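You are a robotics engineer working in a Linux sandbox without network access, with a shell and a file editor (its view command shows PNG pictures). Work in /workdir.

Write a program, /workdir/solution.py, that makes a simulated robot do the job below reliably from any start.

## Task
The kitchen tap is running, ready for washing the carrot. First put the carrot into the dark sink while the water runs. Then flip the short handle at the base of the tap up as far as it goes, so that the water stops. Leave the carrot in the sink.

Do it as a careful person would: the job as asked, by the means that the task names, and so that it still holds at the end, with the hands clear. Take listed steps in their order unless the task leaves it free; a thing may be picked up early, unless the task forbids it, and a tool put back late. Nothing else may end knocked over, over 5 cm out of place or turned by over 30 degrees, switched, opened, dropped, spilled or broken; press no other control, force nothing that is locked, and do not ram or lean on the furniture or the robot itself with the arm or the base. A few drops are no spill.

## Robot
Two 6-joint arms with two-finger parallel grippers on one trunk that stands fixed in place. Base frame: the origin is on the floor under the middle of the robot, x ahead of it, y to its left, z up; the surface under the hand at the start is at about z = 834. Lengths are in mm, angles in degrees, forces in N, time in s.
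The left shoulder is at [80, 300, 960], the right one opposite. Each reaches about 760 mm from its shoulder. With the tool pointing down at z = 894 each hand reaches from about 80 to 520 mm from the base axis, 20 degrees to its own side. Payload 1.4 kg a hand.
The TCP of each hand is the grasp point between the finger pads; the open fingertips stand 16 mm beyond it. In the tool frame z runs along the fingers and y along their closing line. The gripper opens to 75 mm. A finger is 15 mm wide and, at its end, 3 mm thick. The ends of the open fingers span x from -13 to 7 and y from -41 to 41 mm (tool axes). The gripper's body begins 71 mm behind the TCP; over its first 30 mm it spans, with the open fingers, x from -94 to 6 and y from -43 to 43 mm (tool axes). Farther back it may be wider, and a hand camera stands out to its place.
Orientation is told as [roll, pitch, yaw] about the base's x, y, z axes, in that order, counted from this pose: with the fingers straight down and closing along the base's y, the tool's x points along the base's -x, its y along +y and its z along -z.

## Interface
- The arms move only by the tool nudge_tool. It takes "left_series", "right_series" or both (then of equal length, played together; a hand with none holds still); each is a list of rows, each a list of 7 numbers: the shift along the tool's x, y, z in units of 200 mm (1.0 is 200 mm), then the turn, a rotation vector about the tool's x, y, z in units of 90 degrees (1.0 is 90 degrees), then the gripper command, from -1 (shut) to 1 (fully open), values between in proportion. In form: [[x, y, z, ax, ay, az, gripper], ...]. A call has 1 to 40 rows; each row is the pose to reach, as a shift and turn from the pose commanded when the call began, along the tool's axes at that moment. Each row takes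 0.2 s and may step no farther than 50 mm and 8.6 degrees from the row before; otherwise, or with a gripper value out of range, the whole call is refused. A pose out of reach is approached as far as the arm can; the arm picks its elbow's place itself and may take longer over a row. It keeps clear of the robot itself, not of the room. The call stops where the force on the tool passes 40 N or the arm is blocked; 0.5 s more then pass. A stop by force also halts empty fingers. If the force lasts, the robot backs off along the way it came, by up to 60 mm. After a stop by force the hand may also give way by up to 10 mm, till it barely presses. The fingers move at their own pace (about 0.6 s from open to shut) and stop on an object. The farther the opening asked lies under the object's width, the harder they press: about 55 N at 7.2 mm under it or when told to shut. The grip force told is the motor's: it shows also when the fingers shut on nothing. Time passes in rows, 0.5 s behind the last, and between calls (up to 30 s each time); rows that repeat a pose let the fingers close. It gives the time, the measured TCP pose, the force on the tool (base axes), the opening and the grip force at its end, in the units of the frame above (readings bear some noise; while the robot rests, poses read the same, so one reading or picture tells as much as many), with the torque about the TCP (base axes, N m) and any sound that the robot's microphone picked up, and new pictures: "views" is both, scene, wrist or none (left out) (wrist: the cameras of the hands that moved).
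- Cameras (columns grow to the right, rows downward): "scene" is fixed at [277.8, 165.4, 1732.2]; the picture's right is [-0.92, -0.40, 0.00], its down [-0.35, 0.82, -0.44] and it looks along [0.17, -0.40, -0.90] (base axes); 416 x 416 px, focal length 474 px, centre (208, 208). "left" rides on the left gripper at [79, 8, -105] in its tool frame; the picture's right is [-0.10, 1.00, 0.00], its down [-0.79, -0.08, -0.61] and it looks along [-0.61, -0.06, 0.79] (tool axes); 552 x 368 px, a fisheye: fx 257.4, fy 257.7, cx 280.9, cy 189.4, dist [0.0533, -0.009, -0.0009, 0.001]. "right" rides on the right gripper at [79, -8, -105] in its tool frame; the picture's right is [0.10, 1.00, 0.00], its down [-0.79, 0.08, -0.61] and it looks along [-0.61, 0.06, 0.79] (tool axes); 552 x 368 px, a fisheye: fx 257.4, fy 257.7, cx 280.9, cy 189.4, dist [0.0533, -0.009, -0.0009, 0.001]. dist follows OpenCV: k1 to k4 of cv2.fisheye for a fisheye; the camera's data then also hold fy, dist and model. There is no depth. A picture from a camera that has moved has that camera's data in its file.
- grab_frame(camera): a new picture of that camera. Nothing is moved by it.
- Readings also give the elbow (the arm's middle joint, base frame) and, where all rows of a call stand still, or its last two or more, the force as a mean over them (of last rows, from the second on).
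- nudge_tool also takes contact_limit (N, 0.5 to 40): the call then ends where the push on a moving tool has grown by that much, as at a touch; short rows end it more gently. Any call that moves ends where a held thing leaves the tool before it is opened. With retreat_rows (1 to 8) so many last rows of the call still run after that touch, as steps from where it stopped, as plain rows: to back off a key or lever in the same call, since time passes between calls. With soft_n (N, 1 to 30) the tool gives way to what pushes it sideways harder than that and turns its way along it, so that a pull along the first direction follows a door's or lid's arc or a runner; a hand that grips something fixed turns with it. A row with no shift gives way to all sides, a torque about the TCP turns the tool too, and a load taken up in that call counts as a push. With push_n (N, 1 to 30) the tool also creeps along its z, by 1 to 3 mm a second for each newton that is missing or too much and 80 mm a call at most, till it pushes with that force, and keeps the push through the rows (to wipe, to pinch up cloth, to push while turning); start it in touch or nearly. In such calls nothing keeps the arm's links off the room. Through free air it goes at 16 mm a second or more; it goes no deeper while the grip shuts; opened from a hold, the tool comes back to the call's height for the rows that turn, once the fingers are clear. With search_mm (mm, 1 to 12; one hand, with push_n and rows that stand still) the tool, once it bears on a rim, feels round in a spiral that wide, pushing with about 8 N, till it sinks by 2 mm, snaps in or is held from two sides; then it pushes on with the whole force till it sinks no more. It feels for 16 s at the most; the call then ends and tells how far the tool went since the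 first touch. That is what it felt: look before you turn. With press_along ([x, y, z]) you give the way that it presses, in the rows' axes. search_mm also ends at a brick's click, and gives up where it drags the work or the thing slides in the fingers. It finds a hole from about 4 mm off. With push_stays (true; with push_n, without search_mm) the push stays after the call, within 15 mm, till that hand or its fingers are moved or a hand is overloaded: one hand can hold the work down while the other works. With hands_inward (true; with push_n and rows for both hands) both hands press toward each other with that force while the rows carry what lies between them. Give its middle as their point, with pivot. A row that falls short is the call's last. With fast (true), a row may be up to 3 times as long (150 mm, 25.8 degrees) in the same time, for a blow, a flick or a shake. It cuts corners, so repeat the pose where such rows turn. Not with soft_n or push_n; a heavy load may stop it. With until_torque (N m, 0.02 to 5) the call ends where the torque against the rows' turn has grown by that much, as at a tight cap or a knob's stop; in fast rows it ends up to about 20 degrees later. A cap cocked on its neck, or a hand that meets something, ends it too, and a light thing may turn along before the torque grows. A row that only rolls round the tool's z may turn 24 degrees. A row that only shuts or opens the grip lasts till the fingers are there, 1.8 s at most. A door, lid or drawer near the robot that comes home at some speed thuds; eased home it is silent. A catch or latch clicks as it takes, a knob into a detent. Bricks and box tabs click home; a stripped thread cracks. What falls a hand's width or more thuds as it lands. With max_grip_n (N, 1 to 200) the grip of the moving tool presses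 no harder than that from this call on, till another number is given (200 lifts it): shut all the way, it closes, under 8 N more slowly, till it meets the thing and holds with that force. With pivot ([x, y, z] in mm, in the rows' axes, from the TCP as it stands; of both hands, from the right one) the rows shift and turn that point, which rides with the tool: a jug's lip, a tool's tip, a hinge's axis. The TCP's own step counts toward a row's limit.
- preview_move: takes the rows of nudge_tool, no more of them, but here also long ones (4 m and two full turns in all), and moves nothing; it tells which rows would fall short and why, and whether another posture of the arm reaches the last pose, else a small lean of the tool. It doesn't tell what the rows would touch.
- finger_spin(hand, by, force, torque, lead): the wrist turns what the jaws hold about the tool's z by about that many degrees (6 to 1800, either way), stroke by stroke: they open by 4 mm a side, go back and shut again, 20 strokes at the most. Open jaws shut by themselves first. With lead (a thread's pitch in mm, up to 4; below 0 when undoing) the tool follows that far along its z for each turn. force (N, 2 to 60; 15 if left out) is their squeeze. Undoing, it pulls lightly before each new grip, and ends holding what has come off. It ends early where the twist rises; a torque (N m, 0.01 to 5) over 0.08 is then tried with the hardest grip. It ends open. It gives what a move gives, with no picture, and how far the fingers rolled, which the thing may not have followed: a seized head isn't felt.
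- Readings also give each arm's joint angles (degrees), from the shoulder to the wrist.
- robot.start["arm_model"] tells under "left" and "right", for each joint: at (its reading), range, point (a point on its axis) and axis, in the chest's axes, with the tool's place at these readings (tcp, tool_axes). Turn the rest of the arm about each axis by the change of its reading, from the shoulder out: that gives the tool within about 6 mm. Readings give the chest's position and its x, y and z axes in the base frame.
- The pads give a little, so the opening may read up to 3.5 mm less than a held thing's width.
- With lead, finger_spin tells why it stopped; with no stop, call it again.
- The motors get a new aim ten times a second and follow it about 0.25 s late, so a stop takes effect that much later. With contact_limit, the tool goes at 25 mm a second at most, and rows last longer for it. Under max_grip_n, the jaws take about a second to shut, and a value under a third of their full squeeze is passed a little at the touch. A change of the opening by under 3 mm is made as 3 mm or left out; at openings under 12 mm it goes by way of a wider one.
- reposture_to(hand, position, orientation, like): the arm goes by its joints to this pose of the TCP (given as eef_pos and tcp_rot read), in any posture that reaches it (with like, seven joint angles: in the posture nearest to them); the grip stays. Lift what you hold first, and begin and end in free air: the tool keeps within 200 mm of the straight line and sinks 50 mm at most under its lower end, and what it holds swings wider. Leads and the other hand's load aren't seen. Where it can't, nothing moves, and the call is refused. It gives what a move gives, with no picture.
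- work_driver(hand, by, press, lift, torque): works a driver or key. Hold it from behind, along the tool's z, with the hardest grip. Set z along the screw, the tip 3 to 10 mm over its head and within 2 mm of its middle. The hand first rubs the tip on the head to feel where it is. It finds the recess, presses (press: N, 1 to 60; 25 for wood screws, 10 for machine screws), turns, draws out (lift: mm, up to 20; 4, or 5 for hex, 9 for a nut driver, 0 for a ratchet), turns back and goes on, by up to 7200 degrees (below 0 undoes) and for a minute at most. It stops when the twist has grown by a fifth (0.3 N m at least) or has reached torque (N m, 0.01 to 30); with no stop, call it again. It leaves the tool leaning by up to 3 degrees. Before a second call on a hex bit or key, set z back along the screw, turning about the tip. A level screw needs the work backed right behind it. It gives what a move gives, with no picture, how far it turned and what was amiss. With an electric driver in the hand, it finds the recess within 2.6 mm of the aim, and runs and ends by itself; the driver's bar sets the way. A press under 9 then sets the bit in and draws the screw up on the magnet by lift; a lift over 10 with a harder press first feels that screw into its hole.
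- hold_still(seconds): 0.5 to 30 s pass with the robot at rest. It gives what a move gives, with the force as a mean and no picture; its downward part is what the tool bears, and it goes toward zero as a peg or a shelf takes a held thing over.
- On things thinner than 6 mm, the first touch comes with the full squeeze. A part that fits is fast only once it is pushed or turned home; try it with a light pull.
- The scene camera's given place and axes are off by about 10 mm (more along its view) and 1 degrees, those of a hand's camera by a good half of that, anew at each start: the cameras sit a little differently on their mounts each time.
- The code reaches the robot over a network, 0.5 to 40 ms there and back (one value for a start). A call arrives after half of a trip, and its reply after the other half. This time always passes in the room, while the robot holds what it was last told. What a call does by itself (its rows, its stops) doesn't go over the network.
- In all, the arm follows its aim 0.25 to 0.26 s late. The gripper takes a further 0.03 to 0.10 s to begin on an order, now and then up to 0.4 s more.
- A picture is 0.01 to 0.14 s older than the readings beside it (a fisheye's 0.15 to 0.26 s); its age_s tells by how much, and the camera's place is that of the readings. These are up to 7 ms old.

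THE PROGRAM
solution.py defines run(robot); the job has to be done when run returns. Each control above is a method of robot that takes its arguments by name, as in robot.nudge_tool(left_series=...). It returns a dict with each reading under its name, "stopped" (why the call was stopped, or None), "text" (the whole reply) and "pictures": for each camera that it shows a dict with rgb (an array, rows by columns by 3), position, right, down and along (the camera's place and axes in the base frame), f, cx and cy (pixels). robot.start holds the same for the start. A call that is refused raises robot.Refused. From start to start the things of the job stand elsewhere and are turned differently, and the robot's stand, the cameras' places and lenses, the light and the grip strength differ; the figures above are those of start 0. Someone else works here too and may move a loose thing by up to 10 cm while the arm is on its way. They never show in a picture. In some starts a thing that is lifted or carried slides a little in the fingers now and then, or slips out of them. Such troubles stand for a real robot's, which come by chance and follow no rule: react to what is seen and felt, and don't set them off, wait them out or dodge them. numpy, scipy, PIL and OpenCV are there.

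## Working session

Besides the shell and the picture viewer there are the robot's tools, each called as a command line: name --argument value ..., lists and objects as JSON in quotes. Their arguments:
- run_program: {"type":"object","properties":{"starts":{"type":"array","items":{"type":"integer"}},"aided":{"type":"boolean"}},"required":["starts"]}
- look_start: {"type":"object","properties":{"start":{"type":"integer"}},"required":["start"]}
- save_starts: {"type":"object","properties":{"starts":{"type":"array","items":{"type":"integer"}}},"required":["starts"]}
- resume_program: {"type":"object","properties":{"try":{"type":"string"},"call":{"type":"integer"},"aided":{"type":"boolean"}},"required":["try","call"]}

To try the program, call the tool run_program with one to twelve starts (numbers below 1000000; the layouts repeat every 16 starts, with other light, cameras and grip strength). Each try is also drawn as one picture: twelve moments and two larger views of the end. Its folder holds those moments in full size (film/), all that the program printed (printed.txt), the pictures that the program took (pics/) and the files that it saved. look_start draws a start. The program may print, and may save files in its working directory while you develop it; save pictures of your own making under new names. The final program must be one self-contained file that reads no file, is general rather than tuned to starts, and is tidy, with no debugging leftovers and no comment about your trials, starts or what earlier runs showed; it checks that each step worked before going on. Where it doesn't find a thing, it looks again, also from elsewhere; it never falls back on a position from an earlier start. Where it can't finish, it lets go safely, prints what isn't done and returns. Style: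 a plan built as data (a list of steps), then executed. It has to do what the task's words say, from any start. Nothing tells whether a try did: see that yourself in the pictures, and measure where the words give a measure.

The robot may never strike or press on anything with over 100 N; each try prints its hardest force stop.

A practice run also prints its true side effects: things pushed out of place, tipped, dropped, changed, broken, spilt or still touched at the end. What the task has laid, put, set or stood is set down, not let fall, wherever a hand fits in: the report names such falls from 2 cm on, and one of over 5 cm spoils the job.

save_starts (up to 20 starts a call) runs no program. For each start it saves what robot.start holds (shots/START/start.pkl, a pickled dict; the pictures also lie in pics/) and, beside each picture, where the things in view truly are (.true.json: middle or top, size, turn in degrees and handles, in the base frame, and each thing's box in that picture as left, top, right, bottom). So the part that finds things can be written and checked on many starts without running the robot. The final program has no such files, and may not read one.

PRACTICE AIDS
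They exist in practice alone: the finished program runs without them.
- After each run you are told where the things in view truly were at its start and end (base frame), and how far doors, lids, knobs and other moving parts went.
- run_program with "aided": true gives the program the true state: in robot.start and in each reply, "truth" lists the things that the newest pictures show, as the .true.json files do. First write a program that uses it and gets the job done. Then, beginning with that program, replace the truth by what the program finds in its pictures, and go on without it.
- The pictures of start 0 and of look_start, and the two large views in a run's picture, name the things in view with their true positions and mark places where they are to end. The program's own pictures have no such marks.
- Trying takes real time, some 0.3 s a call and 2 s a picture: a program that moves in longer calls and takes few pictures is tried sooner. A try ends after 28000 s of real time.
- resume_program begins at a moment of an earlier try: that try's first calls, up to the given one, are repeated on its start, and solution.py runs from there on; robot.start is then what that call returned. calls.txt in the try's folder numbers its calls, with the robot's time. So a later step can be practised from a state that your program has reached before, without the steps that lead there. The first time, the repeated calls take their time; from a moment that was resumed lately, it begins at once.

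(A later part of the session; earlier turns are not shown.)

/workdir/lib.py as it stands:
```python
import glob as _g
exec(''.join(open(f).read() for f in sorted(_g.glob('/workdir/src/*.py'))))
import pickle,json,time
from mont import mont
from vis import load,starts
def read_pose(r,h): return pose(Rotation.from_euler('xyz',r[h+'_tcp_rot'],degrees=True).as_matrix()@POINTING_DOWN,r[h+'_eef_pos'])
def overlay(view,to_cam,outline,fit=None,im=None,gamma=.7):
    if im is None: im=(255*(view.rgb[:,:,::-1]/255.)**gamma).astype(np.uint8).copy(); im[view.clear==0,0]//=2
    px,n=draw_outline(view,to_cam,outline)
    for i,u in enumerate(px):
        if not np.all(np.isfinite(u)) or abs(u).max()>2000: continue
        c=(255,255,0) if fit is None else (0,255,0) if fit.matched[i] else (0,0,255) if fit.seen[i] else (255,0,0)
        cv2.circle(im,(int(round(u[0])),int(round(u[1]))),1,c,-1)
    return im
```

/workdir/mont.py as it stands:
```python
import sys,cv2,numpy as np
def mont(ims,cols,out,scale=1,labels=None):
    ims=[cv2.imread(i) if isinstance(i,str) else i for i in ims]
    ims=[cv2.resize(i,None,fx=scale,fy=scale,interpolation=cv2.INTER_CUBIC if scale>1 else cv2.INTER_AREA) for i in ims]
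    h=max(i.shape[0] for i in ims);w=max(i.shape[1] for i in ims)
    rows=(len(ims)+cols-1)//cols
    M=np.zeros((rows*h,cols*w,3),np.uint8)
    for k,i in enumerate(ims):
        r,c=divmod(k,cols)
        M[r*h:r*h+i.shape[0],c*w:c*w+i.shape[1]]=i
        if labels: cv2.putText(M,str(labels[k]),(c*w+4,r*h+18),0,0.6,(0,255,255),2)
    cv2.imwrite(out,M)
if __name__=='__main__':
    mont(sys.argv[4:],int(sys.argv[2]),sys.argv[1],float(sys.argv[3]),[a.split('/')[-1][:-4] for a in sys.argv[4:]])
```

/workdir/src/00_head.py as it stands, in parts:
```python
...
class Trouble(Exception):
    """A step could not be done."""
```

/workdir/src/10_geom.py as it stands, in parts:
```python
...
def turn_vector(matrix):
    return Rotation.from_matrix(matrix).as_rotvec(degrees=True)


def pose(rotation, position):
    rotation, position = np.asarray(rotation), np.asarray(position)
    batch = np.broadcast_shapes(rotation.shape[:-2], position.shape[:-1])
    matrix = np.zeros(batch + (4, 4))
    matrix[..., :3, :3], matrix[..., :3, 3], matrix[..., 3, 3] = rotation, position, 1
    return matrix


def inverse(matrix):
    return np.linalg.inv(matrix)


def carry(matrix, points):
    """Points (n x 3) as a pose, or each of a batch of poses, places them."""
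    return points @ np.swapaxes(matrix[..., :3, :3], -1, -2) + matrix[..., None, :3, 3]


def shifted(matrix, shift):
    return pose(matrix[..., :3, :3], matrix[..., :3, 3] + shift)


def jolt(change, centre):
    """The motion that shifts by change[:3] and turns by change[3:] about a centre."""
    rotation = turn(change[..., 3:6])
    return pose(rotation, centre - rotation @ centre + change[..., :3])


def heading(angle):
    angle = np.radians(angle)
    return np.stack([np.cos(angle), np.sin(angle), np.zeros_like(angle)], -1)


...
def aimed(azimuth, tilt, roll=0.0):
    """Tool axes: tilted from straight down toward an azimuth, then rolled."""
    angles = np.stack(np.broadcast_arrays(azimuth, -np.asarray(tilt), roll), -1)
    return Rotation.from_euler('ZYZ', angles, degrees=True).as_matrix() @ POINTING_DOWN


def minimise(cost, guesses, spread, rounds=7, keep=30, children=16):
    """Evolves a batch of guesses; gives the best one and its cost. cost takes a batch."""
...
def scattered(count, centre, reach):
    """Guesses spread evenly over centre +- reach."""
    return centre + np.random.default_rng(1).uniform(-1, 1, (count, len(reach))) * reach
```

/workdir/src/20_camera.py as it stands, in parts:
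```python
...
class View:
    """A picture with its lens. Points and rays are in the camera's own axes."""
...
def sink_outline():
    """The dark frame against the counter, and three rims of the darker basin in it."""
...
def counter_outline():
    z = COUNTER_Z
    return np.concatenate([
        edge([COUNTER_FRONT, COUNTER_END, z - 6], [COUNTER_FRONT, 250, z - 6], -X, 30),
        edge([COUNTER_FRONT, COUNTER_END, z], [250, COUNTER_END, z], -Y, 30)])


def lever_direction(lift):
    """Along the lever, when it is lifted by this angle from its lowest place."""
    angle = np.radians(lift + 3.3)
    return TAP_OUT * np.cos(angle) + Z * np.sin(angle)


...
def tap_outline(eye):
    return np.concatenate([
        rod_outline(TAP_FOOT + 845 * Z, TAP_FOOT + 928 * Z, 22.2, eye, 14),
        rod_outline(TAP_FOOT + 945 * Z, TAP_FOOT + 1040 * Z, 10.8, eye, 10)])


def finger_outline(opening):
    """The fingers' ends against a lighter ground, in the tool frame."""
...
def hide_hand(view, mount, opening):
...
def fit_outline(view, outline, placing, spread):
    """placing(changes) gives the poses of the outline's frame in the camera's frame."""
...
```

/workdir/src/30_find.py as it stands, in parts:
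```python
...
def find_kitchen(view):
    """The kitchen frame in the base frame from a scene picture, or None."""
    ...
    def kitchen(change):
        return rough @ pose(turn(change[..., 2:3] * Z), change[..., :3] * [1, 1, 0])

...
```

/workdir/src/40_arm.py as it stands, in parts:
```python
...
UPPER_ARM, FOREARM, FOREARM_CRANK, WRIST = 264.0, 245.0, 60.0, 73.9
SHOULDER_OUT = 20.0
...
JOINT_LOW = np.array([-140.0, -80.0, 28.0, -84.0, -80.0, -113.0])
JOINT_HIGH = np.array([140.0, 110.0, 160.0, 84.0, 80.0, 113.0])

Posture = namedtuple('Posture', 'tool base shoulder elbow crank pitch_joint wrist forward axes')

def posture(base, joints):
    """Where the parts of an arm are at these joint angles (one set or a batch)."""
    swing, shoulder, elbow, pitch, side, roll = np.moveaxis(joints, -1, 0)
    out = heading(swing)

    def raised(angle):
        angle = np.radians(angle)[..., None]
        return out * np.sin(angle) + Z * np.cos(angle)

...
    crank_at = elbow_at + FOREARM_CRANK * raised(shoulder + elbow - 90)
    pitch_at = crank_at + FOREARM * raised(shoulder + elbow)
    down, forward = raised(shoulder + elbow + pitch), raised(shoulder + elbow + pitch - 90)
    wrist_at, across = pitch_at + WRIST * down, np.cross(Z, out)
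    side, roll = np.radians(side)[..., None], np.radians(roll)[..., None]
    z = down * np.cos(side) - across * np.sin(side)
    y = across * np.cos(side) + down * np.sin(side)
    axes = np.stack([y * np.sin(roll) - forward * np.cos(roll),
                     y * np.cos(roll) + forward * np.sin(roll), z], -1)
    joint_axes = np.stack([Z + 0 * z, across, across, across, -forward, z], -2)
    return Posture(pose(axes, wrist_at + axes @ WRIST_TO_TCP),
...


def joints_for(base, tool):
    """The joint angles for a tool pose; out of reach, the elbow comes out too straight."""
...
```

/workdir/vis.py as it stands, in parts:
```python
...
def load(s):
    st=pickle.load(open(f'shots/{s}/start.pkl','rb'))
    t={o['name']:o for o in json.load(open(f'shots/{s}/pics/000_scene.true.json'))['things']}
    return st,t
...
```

```bash
cd /workdir && cat > src/50_room.py <<'EOF'
# ---------------------------------------------------------------- free space

FAR = 5000.0
BOXES = np.array([
    [[FRIDGE_FRONT, -FAR, 0], [FAR, FRIDGE_SIDE, FAR]],
    [[FRIDGE_FRONT - 45, -600, 0], [FAR, -505, FAR]],       # the fridge's handle
    [[BACK_WALL, -FAR, 0], [FAR, FAR, FAR]],
    [[-100, 298, 0], [FAR, FAR, 1020]],                     # soap bottle and ledge
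    [[-45, 355, 0], [FAR, FAR, FAR]]])                      # plant
SPOUT = [TAP_FOOT + out * TAP_OUT + z * Z
         for out, z in ((0, 930), (0, 1075), (50, 1145), (150, 1145), (202, 1075), (202, NOZZLE_Z))]
FIXED_RODS = [(start, end, 16.0) for start, end in zip(SPOUT, SPOUT[1:])] + [
    (TAP_FOOT + COUNTER_Z * Z, SPOUT[0], 23.0),
    (SPOUT[-1], STREAM + BASIN_FLOOR * Z, 12.0),
    (PLUG, PLUG - Z, 40.0)]
LEVER_RODS = [(LEVER_PIVOT, LEVER_PIVOT + LEVER_LENGTH * lever_direction(lift), 12.0)
              for lift in (0, LEVER_TRAVEL)]


def corner_distance(outside):
    """Distance from a convex corner, given the distances outside each of its faces."""
    beyond = np.maximum(outside, 0)
    return np.sqrt(np.sum(beyond * beyond, 0)) + np.minimum(np.max(outside, 0), 0)


def counter_distance(x, y, z):
    rounding = 30.0
    from_wall = rounding - corner_distance([np.abs(x) - BASIN_HALF[0] + rounding,
                                            np.abs(y) - BASIN_HALF[1] + rounding])
    solid = corner_distance([z - COUNTER_Z, np.maximum(from_wall, COUNTER_FRONT - x)])
    return np.minimum(solid, np.where(from_wall > 0, z - BASIN_FLOOR, FAR))


def obstacle_distance(points, rods):
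    x, y, z = np.moveaxis(points, -1, 0)
    distances = [corner_distance([np.maximum(low[k] - v, v - high[k]) for k, v in enumerate((x, y, z))])
                 for low, high in BOXES]
    for start, end, radius in rods:
        span, offset = end - start, points - start
        offset -= np.clip(offset @ span / (span @ span), 0, 1)[..., None] * span
        distances.append(np.sqrt(np.einsum('...i,...i', offset, offset)) - radius)
    return np.min(distances, 0)


def finger_balls(opening):
    """Balls (x, y, z, radius) along the fingers' outer edges, in the tool frame."""
    levels = ((14, -6, 1), (0, -27, 3), (-20, -52, 9), (-40, -75, 17), (-55, -92, 22))
    return np.array([[x, side * (opening / 2 + thickness), z, 2.0] for z, back, thickness in levels
                     for x in (5, back) for side in (-1, 1)])


def carrot_balls(frame):
    return np.column_stack([carry(frame, CARROT_ALONG[:, None] * X), CARROT_RADIUS])


HAND_BALLS = np.array(
    [[x, y, -80, 12] for x in (-82, -44, -6) for y in (-34, 34)]
    + [[-44, 0, -105, 32], [-44, 0, -135, 32], [10, 0, -122, 18], [50, 0, -122, 18], [88, 0, -118, 32]],
    float)
ARM_RADII = np.array([36, 36, 36, 38, 42, 36, 33, 33, 33, 35, 40, 45], float)


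def arm_points(parts):
    forearm = parts.crank - parts.pitch_joint
    return np.stack([parts.wrist + ahead * parts.forward for ahead in (0, 35, 70)]
                    + [(parts.wrist + parts.pitch_joint) / 2 + 25 * parts.forward]
                    + [parts.pitch_joint + share * forearm for share in np.linspace(0, 1, 7)]
                    + [parts.elbow], -2)


def clearance(parts, opening, load=None, touching=False):
    """The least gap between the kitchen and an arm with what it holds.

    With touching, fingers and load may rest on counter or basin floor, and meet the lever.
    """
    tips = finger_balls(opening) if load is None else np.vstack([finger_balls(opening), carrot_balls(load)])
    balls = np.vstack([tips, HAND_BALLS])
    points = np.concatenate([carry(parts.tool, balls[:, :3]), arm_points(parts)], -2)
    x, y, z = np.moveaxis(points, -1, 0)
    sinking = 40.0 * touching * (np.arange(points.shape[-2]) < len(tips))
    distance = np.minimum(counter_distance(x, y, z + sinking),
                          obstacle_distance(points, FIXED_RODS if touching else FIXED_RODS + LEVER_RODS))
    return np.min(distance - np.concatenate([balls[:, 3], ARM_RADII]), -1)


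def overreach(joints):
    """By how many degrees the joints pass their ranges."""
    return np.sum(np.maximum(0, np.maximum(JOINT_LOW - joints, joints - JOINT_HIGH)), -1)


def lowest(tools, balls):
    """The height of the lowest of these balls, for each tool pose."""
    return np.min(carry(tools, balls[:, :3])[..., 2] - balls[:, 3], -1)
EOF
cat > src/60_control.py <<'EOF'
# ---------------------------------------------------------------- moving and looking

SWING_AXIS = {'left': np.array([60.0, 300.0, 960.0]), 'right': np.array([60.0, -300.0, 960.0])}
JOINT_DOUBT = np.array([0.7, 0.7, 0.7, 2.5, 2.5, 2.5])      # how far joint readings may be off
POSE_DOUBT = np.array([2.0, 2.0, 2.0, 0.4, 0.4, 0.4])       # what these offsets leave unexplained


def tool_slopes(parts):
    """How the tool shifts and turns (6 rows) with the arm's base and its joints (9 columns)."""
    pivots = [parts.base, parts.shoulder, parts.elbow, parts.pitch_joint, parts.wrist, parts.wrist]
    shifts = np.radians(np.cross(parts.axes, parts.tool[:3, 3] - pivots))
    return np.block([[np.eye(3), shifts.T], [np.zeros((3, 3)), parts.axes.T]])


def gap_between(first, second):
    """The distance and the angle between two poses."""
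    return (np.linalg.norm(first[:3, 3] - second[:3, 3]),
            np.linalg.norm(turn_vector(first[:3, :3] @ second[:3, :3].T)))


def between(first, second, shares):
    """Poses on the straight way from one pose to another."""
    change = np.concatenate([second[:3, 3] - first[:3, 3], turn_vector(second[:3, :3] @ first[:3, :3].T)])
    return jolt(np.multiply.outer(shares, change), first[:3, 3]) @ first


class Arm:
    """An arm that is steered in the kitchen frame.

    Its readings are some millimetres and degrees off, so the place of its base and the
    offsets of its joints are estimated anew from each picture that its camera takes.
    """

    def __init__(self, robot, readings, side, kitchen):
        self.robot, self.readings, self.side = robot, readings, side
        self.opening, self.load = FULL_OPENING, None
        self.mount = inverse(self.read_pose) @ View(robot.grab_frame(camera=side)['pictures'][side]).pose
        self.base = carry(inverse(kitchen), SWING_AXIS[side][None])[0]
        self.offsets = np.array([-turn_vector(kitchen[:3, :3])[2], 0, 0, 0, 0, 0])
        kitchen_yaw = np.concatenate([np.radians(np.cross(Z, self.base)), np.eye(6)[0]])
        joints_off = np.vstack([-tool_slopes(self.parts)[:3, 3:], np.eye(6)]) * JOINT_DOUBT
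        causes = np.column_stack([np.eye(9, 3) * [10, 10, 5], 0.8 * kitchen_yaw, joints_off])
        self.doubt = causes @ causes.T

    def reading(self, name):
        return self.readings[f'{self.side}_{name}']

    @property
    def read_pose(self):
        rotation = Rotation.from_euler('xyz', self.reading('tcp_rot'), degrees=True).as_matrix()
        return pose(rotation @ POINTING_DOWN, self.reading('eef_pos'))

    @property
    def joints(self):
        return joints_for(SWING_AXIS[self.side], self.read_pose) + self.offsets

    @property
    def parts(self):
        return posture(self.base, self.joints)

    @property
    def tool(self):
        return self.parts.tool

    @property
    def camera(self):
        return self.tool @ self.mount

    # -- looking

    def picture(self):
        self.readings.update(self.robot.hold_still(seconds=0.5))
        return View(self.robot.grab_frame(camera=self.side)['pictures'][self.side])

    def calibrate(self):
        """Finds the camera's true place on the hand from the fingers in its picture."""
        view, rough = self.picture(), self.mount

        def placing(change):
            return inverse(jolt(change, rough[:3, 3]) @ rough)

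        fit = fit_outline(view, finger_outline(self.reading('gripper_width')), placing,
                          [7, 7, 7, 0.4, 0.4, 0.4])
        if fit.matched.mean() < 0.55:
            return False
        self.mount = inverse(placing(fit.change))
        return True

    def look(self):
        view = self.picture()
        hide_hand(view, self.mount, self.reading('gripper_width'))
        return view

    def localise(self, view):
        """Corrects the arm's estimate by the edges of sink, counter and tap (a Kalman update)."""
        slopes, tool = tool_slopes(self.parts), self.tool
        expected = slopes @ self.doubt @ slopes.T + np.diag(POSE_DOUBT ** 2)
        root = np.linalg.cholesky(expected)
        outline = np.concatenate([sink_outline(), counter_outline(), tap_outline(self.camera[:3, 3])])
        fit = fit_outline(view, outline,
                          lambda c: inverse(jolt(c @ root.T, tool[:3, 3]) @ tool @ self.mount), np.ones(6))
        if fit.matched.sum() < max(30, 0.4 * fit.seen.sum()):
            return False
        gain = self.doubt @ slopes.T @ inverse(expected)
        change = gain @ root @ fit.change
        self.base, self.offsets = self.base + change[:3], self.offsets + change[3:]
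        self.doubt = self.doubt - gain @ (expected - root @ inverse(fit.certainty) @ root.T) @ gain.T
        return True

    # -- planning

    def strain(self, tools, margin, opening=None, touching=False):
        """A cost for tool poses: 0 if they are in reach and keep the margin from the kitchen."""
        joints = joints_for(self.base, tools)
        gap = clearance(posture(self.base, joints), opening or self.opening, self.load, touching)
        return 20 * overreach(joints - self.offsets) + np.maximum(0, margin - gap) ** 2 / 4

    def free_pose_near(self, wanted, margin=45.0):
        spread = np.array([40.0, 40.0, 40.0, 12.0, 12.0, 20.0])

        def tools(changes):
            return jolt(changes, wanted[:3, 3]) @ wanted

        def cost(changes):
            return self.strain(tools(changes), margin) + 10 * np.sum((changes / spread) ** 2, -1)

        return tools(minimise(cost, np.vstack([0 * spread, scattered(400, 0, 2 * spread)]), spread)[0])

    def route(self, goal, margin):
        """Tool poses on a smooth way to the goal that keeps the margin wherever it can."""
        start, end = self.joints, joints_for(self.base, goal)

        def ways(bends, count):
            share = np.linspace(0, 1, count)[:, None]
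            return start + share * (end - start) + sum(
                bends[..., None, 6 * k:6 * k + 6] * np.sin((k + 1) * np.pi * share) for k in range(3))

        def cost(bends):
            joints = ways(bends, 18)
            parts = posture(self.base, joints)
            shortfall = np.maximum(0, margin - clearance(parts, self.opening, self.load))
            length = np.linalg.norm(np.diff(parts.tool[..., :3, 3], axis=-2), axis=-1).sum(-1)
            return (np.mean(shortfall ** 2 + shortfall ** 3 / 10 + 50 * overreach(joints - self.offsets), -1)
                    + 0.1 * length + 0.01 * np.sum(bends ** 2, -1))

        spread = np.outer([1, 0.5, 0.25], [10.0, 14.0, 14.0, 14.0, 10.0, 14.0]).ravel()
        guesses = np.vstack([0 * spread, scattered(300, 0, 1.5 * spread)])
        parts = posture(self.base, ways(minimise(cost, guesses, spread, 9, 14, 10)[0], 80))
        gaps = clearance(parts, self.opening, self.load)
        if gaps.min() < min(10, gaps[0] - 3, gaps[-1] - 3):
            raise Trouble(f'there is no free way for the {self.side} arm')
        return parts.tool

    # -- moving

    def nudge(self, rows, **options):
        grip = 2 * self.opening / FULL_OPENING - 1
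        series = [[*map(float, row), grip] for row in rows]
        self.readings.update(self.robot.nudge_tool(**{f'{self.side}_series': series}, **options))
        return not self.readings['stopped']

    def follow(self, tools, pace=25.0, **options):
        """Leads the tool along closely spaced poses, pace mm a row. False if it was stopped."""
        joints = joints_for(self.base, tools) - self.offsets
        way = posture(SWING_AXIS[self.side], joints).tool
        steps = inverse(way[:-1]) @ way[1:]
        effort = np.maximum(np.linalg.norm(steps[:, :3, 3], axis=1) / pace,
                            np.linalg.norm(turn_vector(steps[:, :3, :3]), axis=1) / min(6.0, pace / 3))
        progress = np.concatenate([[0], np.cumsum(effort + 1e-9)])
        marks = np.linspace(0, progress[-1], int(progress[-1]) + 2)
        joints = np.column_stack([np.interp(marks, progress, column) for column in joints.T])
        way = posture(SWING_AXIS[self.side], joints).tool
        for first in range(0, len(way) - 1, 40):
            moves = inverse(way[first]) @ way[first + 1:first + 41]
            if not self.nudge(np.hstack([moves[:, :3, 3] / 200, turn_vector(moves[:, :3, :3]) / 90]), **options):
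                return False
        return True

    def glide(self, goal, share=1.0, pace=15.0, **options):
        """Moves straight toward the goal, by this share of the way."""
        return self.follow(between(self.tool, goal, np.linspace(0, share, 12)), pace, **options)

    def settle(self, goal, tolerance=2.5, **options):
        """Takes up what friction has left of the way to the goal."""
        for _ in range(4):
            distance, angle = gap_between(self.tool, goal)
            if distance < tolerance and angle < tolerance:
                break
            self.glide(goal, **options)
        return gap_between(self.tool, goal)[0]

    def travel(self, goal, margin=45.0, pace=25.0):
        """Goes to the goal round whatever is in the way. False if it was stopped."""
        return self.follow(self.route(goal, margin), pace)

    def go_near(self, position, axes):
        """Goes to this pose or, where it is tight or out of reach, to a free one near it."""
        goal = self.free_pose_near(pose(axes, position))
        if not (self.travel(goal) or self.travel(goal)):
            raise Trouble(f'the {self.side} arm is held up: {self.readings["stopped"]}')

    def set_opening(self, opening, **options):
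        self.opening = opening
        self.nudge([np.zeros(6)], **options)
EOF
python - <<'EOF'
import re
s=open('/workdir/src/40_arm.py').read()
s=s.replace("'tool elbow crank pitch_joint wrist forward axes'","'tool base shoulder elbow crank pitch_joint wrist forward axes'")
s=s.replace("""    elbow_at = base + SHOULDER_OUT * out + UPPER_ARM * raised(shoulder)
""","""    shoulder_at = base + SHOULDER_OUT * out
    elbow_at = shoulder_at + UPPER_ARM * raised(shoulder)
""")
s=s.replace("""                   elbow_at, crank_at, pitch_at, wrist_at, forward, joint_axes)""","""                   base, shoulder_at, elbow_at, crank_at, pitch_at, wrist_at, forward, joint_axes)""")
open('/workdir/src/40_arm.py','w').write(s)
EOF
cat > t2.py <<'EOF'
from lib import *
np.set_printoptions(suppress=True,linewidth=200)
class Fake:
    def __init__(s,st): s.pics=dict(st['pictures']); s.read={}
    def grab_frame(s,camera): return {'pictures':{camera:s.pics[camera]}}
    def hold_still(s,seconds): return s.read
import lib
_f=lib.fit_outline; last={}
def ff(*a):
    last['f']=_f(*a); return last['f']
lib.fit_outline=ff
for run,s in (('006_start0',0),('006_start9',9),('006_start13',13)):
    L=pickle.load(open(f'runs/{run}/log.pkl','rb')); st,t=load(s); K=find_kitchen(View(st['pictures']['scene']))
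    rb=Fake(st); R=dict(st); arms={h:Arm(rb,R,h,K) for h in('left','right')}
    print(run,K[:2,3]-t['sink']['top'][:2])
    for i,l in enumerate(L):
        h=l['cam']; a=arms[h]; rb.pics[h]=l['pic']; rb.read=l['read']
        if l['tag']=='cal': m=a.mount; print(h,'cal',a.calibrate(),(a.mount-m)[:3,3].round(1),last['f'].matched.mean().round(2)); continue
        v=a.look(); T=a.tool; t0=time.time(); ok=a.localise(v); f=last['f']
        print('  ',i,ok,f.matched.sum(),f.seen.sum(),'chi',np.linalg.norm(f.change).round(1),(a.tool-T)[:3,3].round(1),turn_vector(a.tool[:3,:3]@T[:3,:3].T).round(1),'off',a.offsets.round(1),'clear',clearance(a.parts,75).round(),round(time.time()-t0,1))
EOF
python t2.py
```

```text
006_start0 [-15.92173806   3.86550427]
right cal True [-4.1  9.3 13. ] 0.8
   1 True 152 172 chi 1.7 [-15.1   5.6  -0.7] [-0.   1.9 -1.4] off [-0.4  0.1  0.   1.8  0.3  0.7] clear 99.0 2.0
   2 True 106 126 chi 0.7 [-0.1  1.3 -0.1] [-0.1 -0.   0. ] off [-0.2  0.1  0.   1.7  0.3  0.9] clear 73.0 1.9
   3 True 112 128 chi 1.1 [ 0.2 -0.1  0.1] [-0.  -0.2 -0.1] off [-0.2 -0.   0.   1.7  0.3  0.9] clear 35.0 1.9
   4 True 59 70 chi 1.2 [ 0.5  0.3 -0.2] [-0.1  0.1  0. ] off [ 0.  -0.   0.   1.8  0.4  1.1] clear 28.0 2.0
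   5 True 81 110 chi 1.6 [-0.2 -0.6  0.5] [-0.1  0.1 -0.1] off [0.2 0.1 0.  1.8 0.5 1.4] clear 92.0 2.1
   6 True 52 79 chi 1.9 [-0.1 -0.9 -0.3] [-0.   0.1 -0. ] off [ 0.3 -0.   0.2  1.8  0.5  1.4] clear 32.0 2.0
   7 True 72 88 chi 1.6 [ 0.2 -0.5  0.1] [-0.1 -0.  -0. ] off [ 0.2 -0.1  0.3  1.9  0.5  1.4] clear 25.0 2.1
   8 True 59 79 chi 1.8 [-0.5 -0.2 -0.3] [ 0. -0. -0.] off [ 0.3 -0.2  0.4  1.8  0.6  1.5] clear 47.0 2.0
left cal True [-0.2 -7.   3.9] 0.85
   10 True 177 202 chi 2.1 [-13.7   8.9   0.2] [ 1.4  2.3 -0.5] off [ 0.1 -0.   0.   2.7  0.1  0.4] clear 106.0 2.0
   11 True 172 197 chi 1.4 [-1.3  0.5 -1.7] [ 0.1  0.1 -0. ] off [0.1 0.1 0.2 2.6 0.1 0.4] clear 125.0 1.8
   12 True 93 125 chi 1.7 [-0.4  1.7 -1.4] [ 0.1 -0.   0.1] off [0.3 0.5 0.2 2.2 0.2 0.5] clear 72.0 1.9
   13 True 57 79 chi 2.9 [ 1.  -0.5  1.9] [ 0.  -0.3  0. ] off [0.5 0.  0.4 2.3 0.2 0.7] clear 30.0 2.1
   14 True 42 52 chi 2.2 [ 0.6 -0.4 -1.4] [ 0.   0.1 -0. ] off [0.4 0.2 0.1 2.6 0.2 0.7] clear 40.0 2.0
   15 False 27 38 chi 1.8 [0. 0. 0.] [0. 0. 0.] off [0.4 0.2 0.1 2.6 0.2 0.7] clear 6.0 2.1
   16 True 38 43 chi 2.2 [-0.8  0.7 -0.9] [0. 0. 0.] off [0.5 0.5 0.  2.4 0.2 0.7] clear 36.0 2.1
   17 True 104 146 chi 1.7 [ 0.3  0.  -0.5] [-0.   0.1  0. ] off [ 0.4  0.5 -0.   2.5  0.2  0.6] clear 68.0 2.1
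   18 True 63 87 chi 1.2 [ 0.7 -0.1 -0.4] [ 0.   0.1 -0. ] off [ 0.4  0.5 -0.1  2.7  0.3  0.6] clear 38.0 2.0
   19 True 55 75 chi 1.2 [ 0.4  0.  -0.3] [ 0.  0. -0.] off [ 0.4  0.5 -0.2  2.7  0.3  0.6] clear 5.0 1.8
006_start9 [ 4.09606197 -4.16109849]
right cal True [3.4 5.7 1.4] 0.8
   1 True 164 185 chi 1.9 [ 8.3 -1.6  2.7] [ 0.1 -2.6  3.6] off [-0.1 -0.2 -0.1 -2.5  0.2 -3. ] clear 103.0 2.0
   2 True 124 137 chi 0.2 [ 0.1 -0.2 -0.2] [ 0. -0.  0.] off [-0.1 -0.1 -0.1 -2.6  0.2 -3. ] clear 59.0 1.9
   3 True 124 134 chi 0.8 [ 0.  -0.5 -0.1] [ 0.  -0.  -0.1] off [-0.2 -0.1 -0.2 -2.6  0.2 -3.1] clear 31.0 2.0
   4 True 141 152 chi 0.7 [-0.   0.3  0. ] [ 0. -0.  0.] off [-0.2 -0.1 -0.2 -2.6  0.1 -3. ] clear 53.0 2.1
   5 True 119 138 chi 2.0 [ 0.2 -0.8  0.5] [-0.1  0.1 -0.1] off [ 0.1 -0.1 -0.2 -2.4  0.2 -2.7] clear 83.0 2.1
   6 True 83 104 chi 2.9 [ 1.  -0.9 -1. ] [-0.2  0.1 -0.1] off [-0.2  0.  -0.2 -2.4  0.2 -3. ] clear 38.0 2.1
   7 True 106 123 chi 1.7 [ 0.8 -0.5 -0.3] [-0.1  0.  -0. ] off [-0.5  0.  -0.2 -2.3  0.2 -3.2] clear 49.0 2.0
   8 True 105 119 chi 1.6 [ 0.1 -0.3 -0.3] [-0.1  0.  -0. ] off [-0.5  0.1 -0.3 -2.2  0.3 -3.3] clear 50.0 1.8
left cal True [-0.7 -3.   4.2] 0.79
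   10 True 181 212 chi 1.5 [ 2.7 -7.7  5.1] [-1.1 -0.3  1.9] off [-0.5  0.  -0.  -0.7  0.5 -1.8] clear 109.0 2.0
   11 True 163 195 chi 1.7 [-0.8  2.3 -1.5] [ 0.2 -0.3  0.1] off [ 0.1  0.1  0.1 -1.   0.6 -1.3] clear 130.0 2.2
   12 True 94 125 chi 1.4 [-0.1  1.3 -1.2] [ 0.1 -0.1  0.1] off [ 0.4  0.3  0.1 -1.1  0.7 -1. ] clear 73.0 2.1
   13 True 59 81 chi 1.1 [ 1.  -0.6 -0.6] [ 0.   0.1 -0. ] off [ 0.3  0.3 -0.1 -0.8  0.7 -1. ] clear 29.0 2.3
   14 True 45 57 chi 1.1 [ 0.5 -0.  -0.8] [ 0.1  0.  -0. ] off [ 0.4  0.4 -0.3 -0.7  0.7 -0.9] clear 48.0 2.1
   15 False 26 35 chi 1.4 [0. 0. 0.] [0. 0. 0.] off [ 0.4  0.4 -0.3 -0.7  0.7 -0.9] clear 19.0 2.1
   16 True 42 51 chi 1.0 [-0.  -0.2 -0.4] [ 0.  0. -0.] off [ 0.4  0.4 -0.3 -0.6  0.7 -0.9] clear 47.0 2.2
   17 True 112 142 chi 0.9 [ 0.2  0.1 -0.3] [-0.  0. -0.] off [ 0.3  0.4 -0.4 -0.6  0.8 -1. ] clear 77.0 2.0
   18 True 63 79 chi 0.7 [ 0.6 -0.  -0.2] [ 0.  0. -0.] off [ 0.4  0.4 -0.4 -0.4  0.8 -0.9] clear 47.0 2.0
   19 True 51 66 chi 0.5 [ 0.2  0.1 -0.1] [ 0.  0. -0.] off [ 0.4  0.4 -0.5 -0.4  0.8 -0.9] clear 14.0 2.1
006_start13 [ -3.96264709 -10.3141408 ]
right cal True [-0.3 -8.5  1.3] 0.8
   1 True 148 168 chi 2.2 [-0.7 -8.5  4.2] [-2.9 -2.9  2.2] off [ 0.5 -0.2 -0.2 -1.7  3.1 -2.6] clear 105.0 2.1
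   2 True 91 101 chi 0.5 [-0.1  0.3 -0.7] [-0.  -0.   0.1] off [ 0.6 -0.1 -0.2 -1.8  3.2 -2.6] clear 75.0 2.0
   3 True 79 87 chi 1.2 [-0.2 -0.2 -0.2] [-0.1 -0.2 -0.1] off [ 0.6 -0.1 -0.2 -2.   3.4 -2.5] clear 36.0 1.8
   4 True 64 74 chi 0.6 [ 0.3  0.1 -0.1] [-0.   0.1  0. ] off [ 0.8 -0.1 -0.2 -1.9  3.4 -2.4] clear 29.0 1.9
   5 True 101 116 chi 1.2 [-0.2 -0.4  0.4] [-0.   0.  -0.1] off [ 0.9 -0.  -0.2 -1.9  3.4 -2.1] clear 90.0 1.9
   6 True 92 108 chi 2.1 [ 0.6 -1.  -0.3] [-0.1  0.  -0. ] off [ 0.8 -0.1 -0.  -1.9  3.4 -2.3] clear 45.0 2.0
   7 True 79 96 chi 1.3 [ 0.2 -0.4 -0.3] [-0.1  0.  -0. ] off [ 0.7 -0.1 -0.1 -1.9  3.4 -2.4] clear 35.0 2.0
   8 True 70 87 chi 2.3 [-0.7  0.2 -0.6] [-0.1 -0.1 -0.1] off [ 0.8  0.1 -0.1 -2.1  3.6 -2.3] clear 51.0 2.0
left cal True [ 6.9  8.  -3.3] 0.65
   10 True 184 215 chi 2.1 [ -5.  -12.4   5.2] [-0.6 -1.1  4.2] off [ 0.8  0.  -0.1 -1.3 -0.8 -3.3] clear 110.0 1.9
   11 True 163 187 chi 1.5 [-1.3  0.9 -1.7] [-0.2  0.1 -0. ] off [ 0.7  0.1 -0.  -1.4 -0.8 -3.5] clear 140.0 2.1
   12 True 102 125 chi 1.6 [-0.9  0.  -1.6] [-0.1  0.2  0. ] off [ 0.5  0.4 -0.  -1.6 -0.9 -3.7] clear 63.0 1.9
   13 True 63 84 chi 2.7 [ 2.  -1.4  1.4] [-0.  -0.2 -0. ] off [ 0.4 -0.2 -0.  -1.2 -0.9 -3.7] clear 31.0 2.1
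   14 True 44 56 chi 2.8 [-0.8 -0.3 -1.8] [ 0.   0.1 -0.1] off [ 0.3  0.2 -0.4 -1.2 -0.9 -3.7] clear 47.0 2.0
   15 False 25 33 chi 2.1 [0. 0. 0.] [0. 0. 0.] off [ 0.3  0.2 -0.4 -1.2 -0.9 -3.7] clear 19.0 2.0
   16 True 61 70 chi 2.1 [-0.3  0.1 -0.9] [ 0.   0.1 -0. ] off [ 0.3  0.4 -0.5 -1.2 -0.9 -3.7] clear 47.0 2.0
   17 True 121 141 chi 1.7 [ 0.2  0.  -0.5] [-0.1  0.1 -0.1] off [ 0.3  0.4 -0.5 -1.1 -0.9 -3.8] clear 75.0 1.9
   18 True 66 83 chi 0.9 [ 0.1 -0.1 -0.4] [-0.   0.  -0.1] off [ 0.2  0.4 -0.6 -1.  -0.9 -3.9] clear 49.0 1.8
   19 True 52 74 chi 0.8 [ 0.3 -0.1 -0.3] [-0.   0.  -0.1] off [ 0.2  0.4 -0.7 -0.9 -0.8 -3.9] clear 15.0 1.8
```

```bash
cd /workdir && cat > src/70_poses.py <<'EOF'
# ---------------------------------------------------------------- choosing poses

STANDOFF = 60.0         # how far before a grasp, or above a release, the hand pauses
RELEASE_OPENING = 50.0


def backed_off(tools, distance):
    return shifted(tools, -distance * tools[..., :3, 2])


def carrot_frame(centre, yaw, slope=CARROT_SLOPE, spin=0.0):
    angles = np.stack(np.broadcast_arrays(yaw, -np.asarray(slope), spin), -1)
    return pose(Rotation.from_euler('ZYX', angles, degrees=True).as_matrix(), centre)


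def choose_grasp(arm, carrot):
    """The tool pose and the opening with which to take the carrot about its centre of mass."""
    surface = carrot.centre[2] - CARROT_HEIGHT
    spread = np.array([12.0, 8.0, 14.0, 12.0])

    def tools(choice, facing, opening):
        skew, lean, pitch, along = choice.T
        angles = np.column_stack([carrot.yaw + facing + skew, lean, pitch])
        axes = Rotation.from_euler('ZXY', angles, degrees=True).as_matrix() @ POINTING_DOWN
        level = pose(axes, carrot.centre + along[:, None] * heading(carrot.yaw))
        depth = (lowest(level, finger_balls(opening)) - surface - 2) / -axes[:, 2, 2]
        return backed_off(level, -depth), depth + FINGERTIP

    def cost(choice, facing, opening):
        grasps, overlap = tools(choice, facing, opening)
        return (arm.strain(grasps, 25, opening, touching=True)
                + arm.strain(shifted(grasps, STANDOFF * Z), 25, opening)
                + 3 * np.sum((choice / spread) ** 2, 1) + np.maximum(0, 9 - overlap) ** 2
                + 0.3 * (FULL_OPENING - opening))

    options = []
    for facing in (0, 180):
        for opening in (66.0, 54.0, 44.0):
            choice, value = minimise(lambda c: cost(c, facing, opening), scattered(300, 0, 2 * spread),
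                                     spread, keep=12, children=10)
            options.append((value, tools(choice[None], facing, opening)[0][0], opening))
    _, grasp, opening = min(options, key=lambda option: option[0])
    return grasp, opening


def choose_release(arm):
    """The tool pose at which the held carrot lies on the basin's floor, well clear of all else."""
    balls = np.vstack([carrot_balls(arm.load), finger_balls(RELEASE_OPENING)])

    def tools(choice):
        x, y, yaw, slope, spin = choice.T
        centres = np.column_stack([x, y, np.full_like(x, BASIN_FLOOR + CARROT_HEIGHT)])
        resting = carrot_frame(centres, yaw, CARROT_SLOPE + slope, spin) @ inverse(arm.load)
        drop = BASIN_FLOOR - lowest(resting, balls)
        return shifted(resting, drop[:, None] * Z), drop

    def cost(choice):
        releases, drop = tools(choice)
        return (arm.strain(releases, 35, RELEASE_OPENING, touching=True)
                + arm.strain(shifted(releases, STANDOFF * Z), 35, RELEASE_OPENING) + drop ** 2 / 2
                + np.sum((choice[:, [0, 1, 3, 4]] / [35, 35, 3, 10]) ** 2, 1))

    guesses = scattered(3000, 0, [90, 120, 180, 4, 25])
    return tools(minimise(cost, guesses, [40, 50, 40, 4, 12], rounds=9)[0][None])[0][0]


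def lifted(tools, angle):
    """Tool poses that have turned with the lever by this angle."""
    change = np.multiply.outer(angle, np.concatenate([[0, 0, 0], -LEVER_AXIS]))
    return jolt(change, LEVER_PIVOT) @ tools


def choose_lever_hold(arm):
    """The tool pose with the lower finger's pad against the underside of the lowest lever."""
    along = lever_direction(0)
    up = np.cross(along, LEVER_AXIS) * np.sign(np.cross(along, LEVER_AXIS)[2])
    contact = LEVER_PIVOT + PAD_RADIUS * along - LEVER_RADIUS * up
    square = pose(np.column_stack([np.cross(up, LEVER_AXIS), up, LEVER_AXIS]), contact)
    return square
EOF
cat > t3.py <<'EOF'
from lib import *
np.set_printoptions(suppress=True,linewidth=200,precision=1)
print(aimed(-44,85,85).round(2), TAP_OUT, LEVER_AXIS)
class Fake:
    def __init__(s,st): s.pics=dict(st['pictures']); s.read={}
    def grab_frame(s,camera): return {'pictures':{camera:s.pics[camera]}}
for s in range(16):
    st,t=load(s); K=pose(np.eye(3),[*t['sink']['top'][:2],0]); a=Arm(Fake(st),dict(st),'right',K)
    c=np.array(t['carrot']['centre'])-K[:3,3]+27*heading(t['carrot']['yaw']); c[2]=COUNTER_Z+CARROT_HEIGHT
    car=Carrot(c,t['carrot']['yaw'],0,1); t0=time.time()
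    g,o=choose_grasp(a,car); t1=time.time(); q=joints_for(a.base,g)
    rel=inverse(g)@carrot_frame(c,car.yaw); 
    a.load=rel; r=choose_release(a); t2=time.time(); qr=joints_for(a.base,r); C=r@rel
    print(s,K[:2,3],'start clr %.0f'%clearance(a.parts,75,touching=True),c[:2],car.yaw,'| open',o,'q',q.round(),'clr %.0f'%clearance(posture(a.base,q),o,None,True),'z',g[:3,2].round(2)*10,'rel',rel[:3,3],'\n     release',C[:3,3],'yaw %.0f'%np.degrees(np.arctan2(C[1,0],C[0,0])),'q',qr.round(),'clr %.0f'%clearance(posture(a.base,qr),50,rel,True),'tilt %.0f'%np.degrees(np.arccos(-r[2,2])),'t %.1f %.1f'%(t1-t0,t2-t1),end=' ')
    h=shifted(g,STANDOFF*Z); P=posture(SWING_AXIS['right'],joints_for(a.base,h)).tool
    a.readings['right_eef_pos']=P[:3,3]; a.readings['right_tcp_rot']=Rotation.from_matrix(P[:3,:3]@POINTING_DOWN).as_euler('xyz',degrees=True); a.opening=28
    try:
        w=a.route(shifted(r,STANDOFF*Z),35); gaps=clearance(posture(a.base,joints_for(a.base,w)),28,rel); print('route clr %.0f top %.0f over %.1f t %.1f'%(gaps.min(),w[:,2,3].max(),overreach(joints_for(a.base,w)).max(),time.time()-t2))
    except Trouble as e: print(e)
EOF
python t3.py
```

```text
[[-0.7 -0.   0.7]
 [-0.7  0.1 -0.7]
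 [-0.1 -1.  -0.1]] [-0.7 -0.7  0. ] [ 0.7 -0.7  0. ]Traceback (most recent call last):
  File "/workdir/t3.py", line 11, in <module>
    g,o=choose_grasp(a,car); t1=time.time(); q=joints_for(a.base,g)
        ~~~~~~~~~~~~^^^^^^^
  File "<string>", line 890, in choose_grasp
  File "<string>", line 105, in minimise
  File "<string>", line 890, in <lambda>
  File "<string>", line 881, in cost
  File "<string>", line 878, in tools
  File "<string>", line 859, in backed_off
ValueError: operands could not be broadcast together with shapes (300,) (300,3) 
```

```bash
cd /workdir && python - <<'EOF'
s=open('src/70_poses.py').read()
s=s.replace("return shifted(tools, -distance * tools[..., :3, 2])","return shifted(tools, -np.asarray(distance)[..., None] * tools[..., :3, 2])")
s=s[:s.index("def choose_lever_hold")]+'''def choose_lever_hold(arm):
    """The tool pose with the open hand round the lowered lever, its lower pad just touching."""
    along = lever_direction(0)
    down = np.cross(LEVER_AXIS, along)
    contact = LEVER_PIVOT + LEVER_HOLD * along + LEVER_RADIUS * down
    square = pose(np.column_stack([along, down, LEVER_AXIS]), contact - FULL_OPENING / 2 * down)
    spread = np.array([10.0, 10.0])

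    def tools(choice):
        axle = contact - LEVER_RADIUS * down
        return jolt(np.hstack([np.zeros((len(choice), 3)), choice @ [along, down]]), axle) @ square

    def cost(choice):
        holds = tools(choice)
        stations = [backed_off(holds, STANDOFF), holds, lifted(holds, LEVER_TRAVEL + 8)]
        return (sum(arm.strain(station, 25, FULL_OPENING, touching=True) for station in stations)
                + 5 * np.sum((choice / spread) ** 2, 1))

    return tools(minimise(cost, scattered(200, 0, 2 * spread), spread, keep=10, children=8)[0][None])[0]
'''
s=s.replace("RELEASE_OPENING = 50.0\n","RELEASE_OPENING = 50.0\nLEVER_HOLD = 83.0       # how far from its pivot the lever is pushed\n")
open('src/70_poses.py','w').write(s)
EOF
cat >> t3.py <<'EOF'
    if s%4==0 or s<4:
        l=Arm(Fake(st),dict(st),'left',K); h=choose_lever_hold(l)
        for T in (backed_off(h,60),h,lifted(h,40)):
            q=joints_for(l.base,T); print('      lever',T[:3,3],T[:3,2]*10,q,clearance(posture(l.base,q),75,None,True).round())
EOF
python t3.py
```

```text
[[-0.7 -0.   0.7]
 [-0.7  0.1 -0.7]
 [-0.1 -1.  -0.1]] [-0.7 -0.7  0. ] [ 0.7 -0.7  0. ]
0 [524. -32.] start clr 75 [ -93.7 -271.7] 162.0 | open 66.0 q [-2. 36. 87. 57.  0. 16.] clr 42 z [ -0.  -0. -10.] rel [-0.2  0.   3.8] 
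     release [ -0.5   0.3 675.3] yaw 94 q [ 26.  80.  44.  56.  -0. 111.] clr 37 tilt 0 t 0.3 0.4 route clr 33 top 964 over 0.0 t 0.7
      lever [ 69.3 -65.9 929.4] [ 8.8 -3.8 -2.8] [-36.1  48.6  88.4 -30.4 -12.4 -93.9] 64.0
      lever [122.3 -88.6 912.7] [ 8.8 -3.8 -2.8] [-34.8  62.6  64.9 -21.1 -11.1 -93.6] 25.0
      lever [149.4 -60.6 956.6] [ 7.  -5.6 -4.3] [ -27.6   63.9   49.3    2.9   10.1 -127.2] -1.0
1 [574. 118.] start clr 40 [-174.3 -344.9] -122.0 | open 66.0 q [ 21.  38.  86.  65.   9. -33.] clr 25 z [-0.8 -2.1 -9.7] rel [ 3.8 -0.2  7.5] 
     release [-29.4 -11.5 678.5] yaw 105 q [ 34.  90.  29.  41.  -9. 113.] clr 31 tilt 22 t 0.4 0.3 route clr 25 top 928 over 0.0 t 0.7
      lever [ 69.3 -68.  930.2] [ 8.9 -3.5 -3. ] [-18.6  43.7  96.5 -33.    2.5 -89. ] 62.0
      lever [122.7 -88.8 912.5] [ 8.9 -3.5 -3. ] [-18.9  56.9  75.5 -25.1   2.2 -89.1] 21.0
      lever [149.8 -60.8 956.4] [ 7.  -5.4 -4.7] [ -12.    63.2   48.2    8.9   22.8 -119. ] -1.0
2 [574. 118.] start clr 39 [-150.2 -370.9] -36.0 | open 66.0 q [  25.   18.  121.   36.   20. -113.] clr 25 z [ 2.2 -2.8 -9.3] rel [10.8 -1.6 11.1] 
     release [-35.9  -2.  677. ] yaw 108 q [ 33.  91.  28.  41. -14. 113.] clr 33 tilt 24 t 0.3 0.3 route clr 25 top 918 over 0.0 t 0.8
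      lever [ 69.3 -68.  930.2] [ 8.9 -3.5 -3. ] [-18.6  43.7  96.5 -33.    2.5 -89. ] 62.0
      lever [122.7 -88.8 912.5] [ 8.9 -3.5 -3. ] [-18.9  56.9  75.5 -25.1   2.2 -89.1] 21.0
      lever [149.8 -60.8 956.4] [ 7.  -5.4 -4.7] [ -12.    63.2   48.2    8.9   22.8 -119. ] -1.0
3 [574. 118.] start clr 40 [-173.9 -385.1] -42.0 | open 66.0 q [  27.   13.  132.   28.   27. -113.] clr 25 z [ 3.1 -3.6 -8.8] rel [ 8.4 -0.2 12. ] 
     release [-28.6   7.6 677.5] yaw 101 q [ 33.  91.  29.  36. -16. 113.] clr 33 tilt 28 t 0.4 0.4 route clr 14 top 929 over 0.0 t 0.7
      lever [ 69.3 -68.  930.2] [ 8.9 -3.5 -3. ] [-18.6  43.7  96.5 -33.    2.5 -89. ] 62.0
      lever [122.7 -88.8 912.5] [ 8.9 -3.5 -3. ] [-18.9  56.9  75.5 -25.1   2.2 -89.1] 21.0
      lever [149.8 -60.8 956.4] [ 7.  -5.4 -4.7] [ -12.    63.2   48.2    8.9   22.8 -119. ] -1.0
4 [574. 118.] start clr 40 [ -77.1 -300.2] 73.0 | open 66.0 q [ 20.  52.  59.  69.  -0. -53.] clr 26 z [ -0.   0. -10.] rel [0.  0.  3.7] 
     release [-44.7 -85.4 676.7] yaw -81 q [ 32.  87.  29.  58.   4. 113.] clr 31 tilt 8 t 0.4 0.3 route clr 26 top 966 over 0.0 t 0.7
      lever [ 69.3 -68.  930.2] [ 8.9 -3.5 -3. ] [-18.6  43.7  96.5 -33.    2.5 -89. ] 62.0
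      lever [122.7 -88.8 912.5] [ 8.9 -3.5 -3. ] [-18.9  56.9  75.5 -25.1   2.2 -89.1] 21.0
      lever [149.8 -60.8 956.4] [ 7.  -5.4 -4.7] [ -12.    63.2   48.2    8.9   22.8 -119. ] -1.0
5 [524.  68.] start clr 14 [-128.4 -316.7] -33.0 | open 66.0 q [  4.  28. 100.  53.   0.  37.] clr 27 z [ -0.  -0. -10.] rel [-0.1  0.   3.7] 
     release [-22.1 -13.6 675.3] yaw -78 q [ 35.  88.  28.  60.   1. 113.] clr 40 tilt 4 t 0.3 0.3 route clr 33 top 946 over 0.0 t 0.7
6 [524.  68.] start clr 13 [  18.7 -287.8] -8.0 | open 66.0 q [ 8. 57. 49. 66.  1. 16.] clr 42 z [ 1.5  0.  -9.9] rel [-1.5 -0.   5.3] 
     release [-19.2 -21.1 676.1] yaw -74 q [ 37.  86.  30.  60.  11. 111.] clr 40 tilt 12 t 0.3 0.3 route clr 34 top 1039 over 0.0 t 0.7
7 [524.  18.] start clr 62 [ -54.7 -399.1] -13.0 | open 44.0 q [-4. 41. 79. 59. 17. -4.] clr 21 z [ 0.  -2.9 -9.6] rel [-16.   -3.6  11.3] 
     release [ -0.   -0.1 675.3] yaw 88 q [ 40.  77.  51.  37.   8. -62.] clr 38 tilt 17 t 0.4 0.3 route clr 18 top 965 over 0.0 t 0.7
8 [524.  68.] start clr 13 [  35.1 -328.7] 27.0 | open 66.0 q [  5.  56.  49.  64.  -3. -22.] clr 32 z [ 1.8  0.6 -9.8] rel [-2.2 -0.   5.9] 
     release [-23.7 -20.4 675.5] yaw 95 q [ 40.  87.  28.  52.  -5. -55.] clr 35 tilt 13 t 0.3 0.4 route clr 30 top 1045 over 0.0 t 0.7
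      lever [ 84.3 -65.8 941. ] [ 7.2 -4.6 -5.2] [-22.1  40.6  85.   -3.7   9.1 -84.5] 54.0
      lever [127.3 -93.5 909.7] [ 7.2 -4.6 -5.2] [-23.1  54.9  66.5   0.4   8.3 -85. ] 10.0
      lever [153.2 -66.9 954.4] [ 4.6 -7.3 -5.1] [ -14.8   69.6   32.9   26.3   36.2 -111.6] -7.0
9 [574. 118.] start clr 39 [ -68.2 -365.3] 159.0 | open 66.0 q [ 8. 49. 62. 65.  6. 11.] clr 24 z [ 0.8 -1.  -9.9] rel [-5.  -1.7  7.9] 
     release [ -0.4 -44.2 680.9] yaw 91 q [ 38.  89.  28.  41.  19. 111.] clr 28 tilt 29 t 0.3 0.3 route clr 28 top 935 over 0.0 t 0.7
10 [524.  18.] start clr 65 [ -87.7 -339. ] 156.0 | open 66.0 q [-3. 35. 88. 55.  3. 15.] clr 25 z [  0.3  -0.6 -10. ] rel [-1.9 -0.2  5.6] 
     release [-11.8  -6.5 675.3] yaw 93 q [ 32.  87.  28.  64.   3. 113.] clr 40 tilt 3 t 0.3 0.3 route clr 32 top 959 over 0.0 t 0.7
11 [574. 118.] start clr 40 [-150.6 -328.9] 151.0 | open 66.0 q [11. 34. 90. 56.  3. 37.] clr 25 z [  0.2  -0.4 -10. ] rel [-1.3 -0.1  4.9] 
     release [-43.  -84.1 675.9] yaw 97 q [ 33.  87.  29.  57.   4. 113.] clr 30 tilt 8 t 0.3 0.3 route clr 30 top 913 over 0.0 t 0.6
12 [574. 118.] start clr 42 [ -40.5 -352.4] -25.0 | open 66.0 q [ 9. 53. 55. 64.  8. 21.] clr 24 z [ 1.5 -1.1 -9.8] rel [-4.3 -0.9  8. ] 
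     release [-34.2 -99.6 676.7] yaw -92 q [ 34.  87.  28.  58.  14. 113.] clr 28 tilt 15 t 0.3 0.3 route clr 25 top 956 over 0.0 t 0.7
      lever [ 69.3 -68.  930.2] [ 8.9 -3.5 -3. ] [-18.6  43.7  96.5 -33.    2.5 -89. ] 62.0
      lever [122.7 -88.8 912.5] [ 8.9 -3.5 -3. ] [-18.9  56.9  75.5 -25.1   2.2 -89.1] 21.0
      lever [149.8 -60.8 956.4] [ 7.  -5.4 -4.7] [ -12.    63.2   48.2    8.9   22.8 -119. ] -1.0
13 [524.  68.] start clr 14 [  18.9 -341.9] -86.0 | open 66.0 q [ 2. 52. 58. 70. 11. 92.] clr 25 z [ 0.2 -1.9 -9.8] rel [-5.8  0.4  6.3] 
     release [-26.5 -17.9 675.4] yaw 98 q [ 40.  87.  28.  53.  -6. -53.] clr 39 tilt 13 t 0.3 0.3 route clr 25 top 978 over 0.0 t 0.7
14 [524.  68.] start clr 15 [ -49.3 -290.6] 43.0 | open 66.0 q [ 14.  47.  68.  65.   0. -29.] clr 40 z [ -0.  -0. -10.] rel [-0.   0.   3.7] 
     release [-19.8 -15.3 675.5] yaw -78 q [ 35.  86.  31.  58.   2. 113.] clr 40 tilt 5 t 0.4 0.4 route clr 34 top 973 over 0.0 t 0.7
15 [574. 118.] start clr 40 [-138.6 -346.2] -20.0 | open 66.0 q [10. 36. 85. 57.  4. 22.] clr 25 z [  0.3  -0.6 -10. ] rel [-1.7 -0.2  5.8] 
     release [-43.6 -87.  676.2] yaw -88 q [ 32.  86.  31.  56.   4. 113.] clr 31 tilt 8 t 0.4 0.3 route clr 32 top 917 over 0.0 t 0.7
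```

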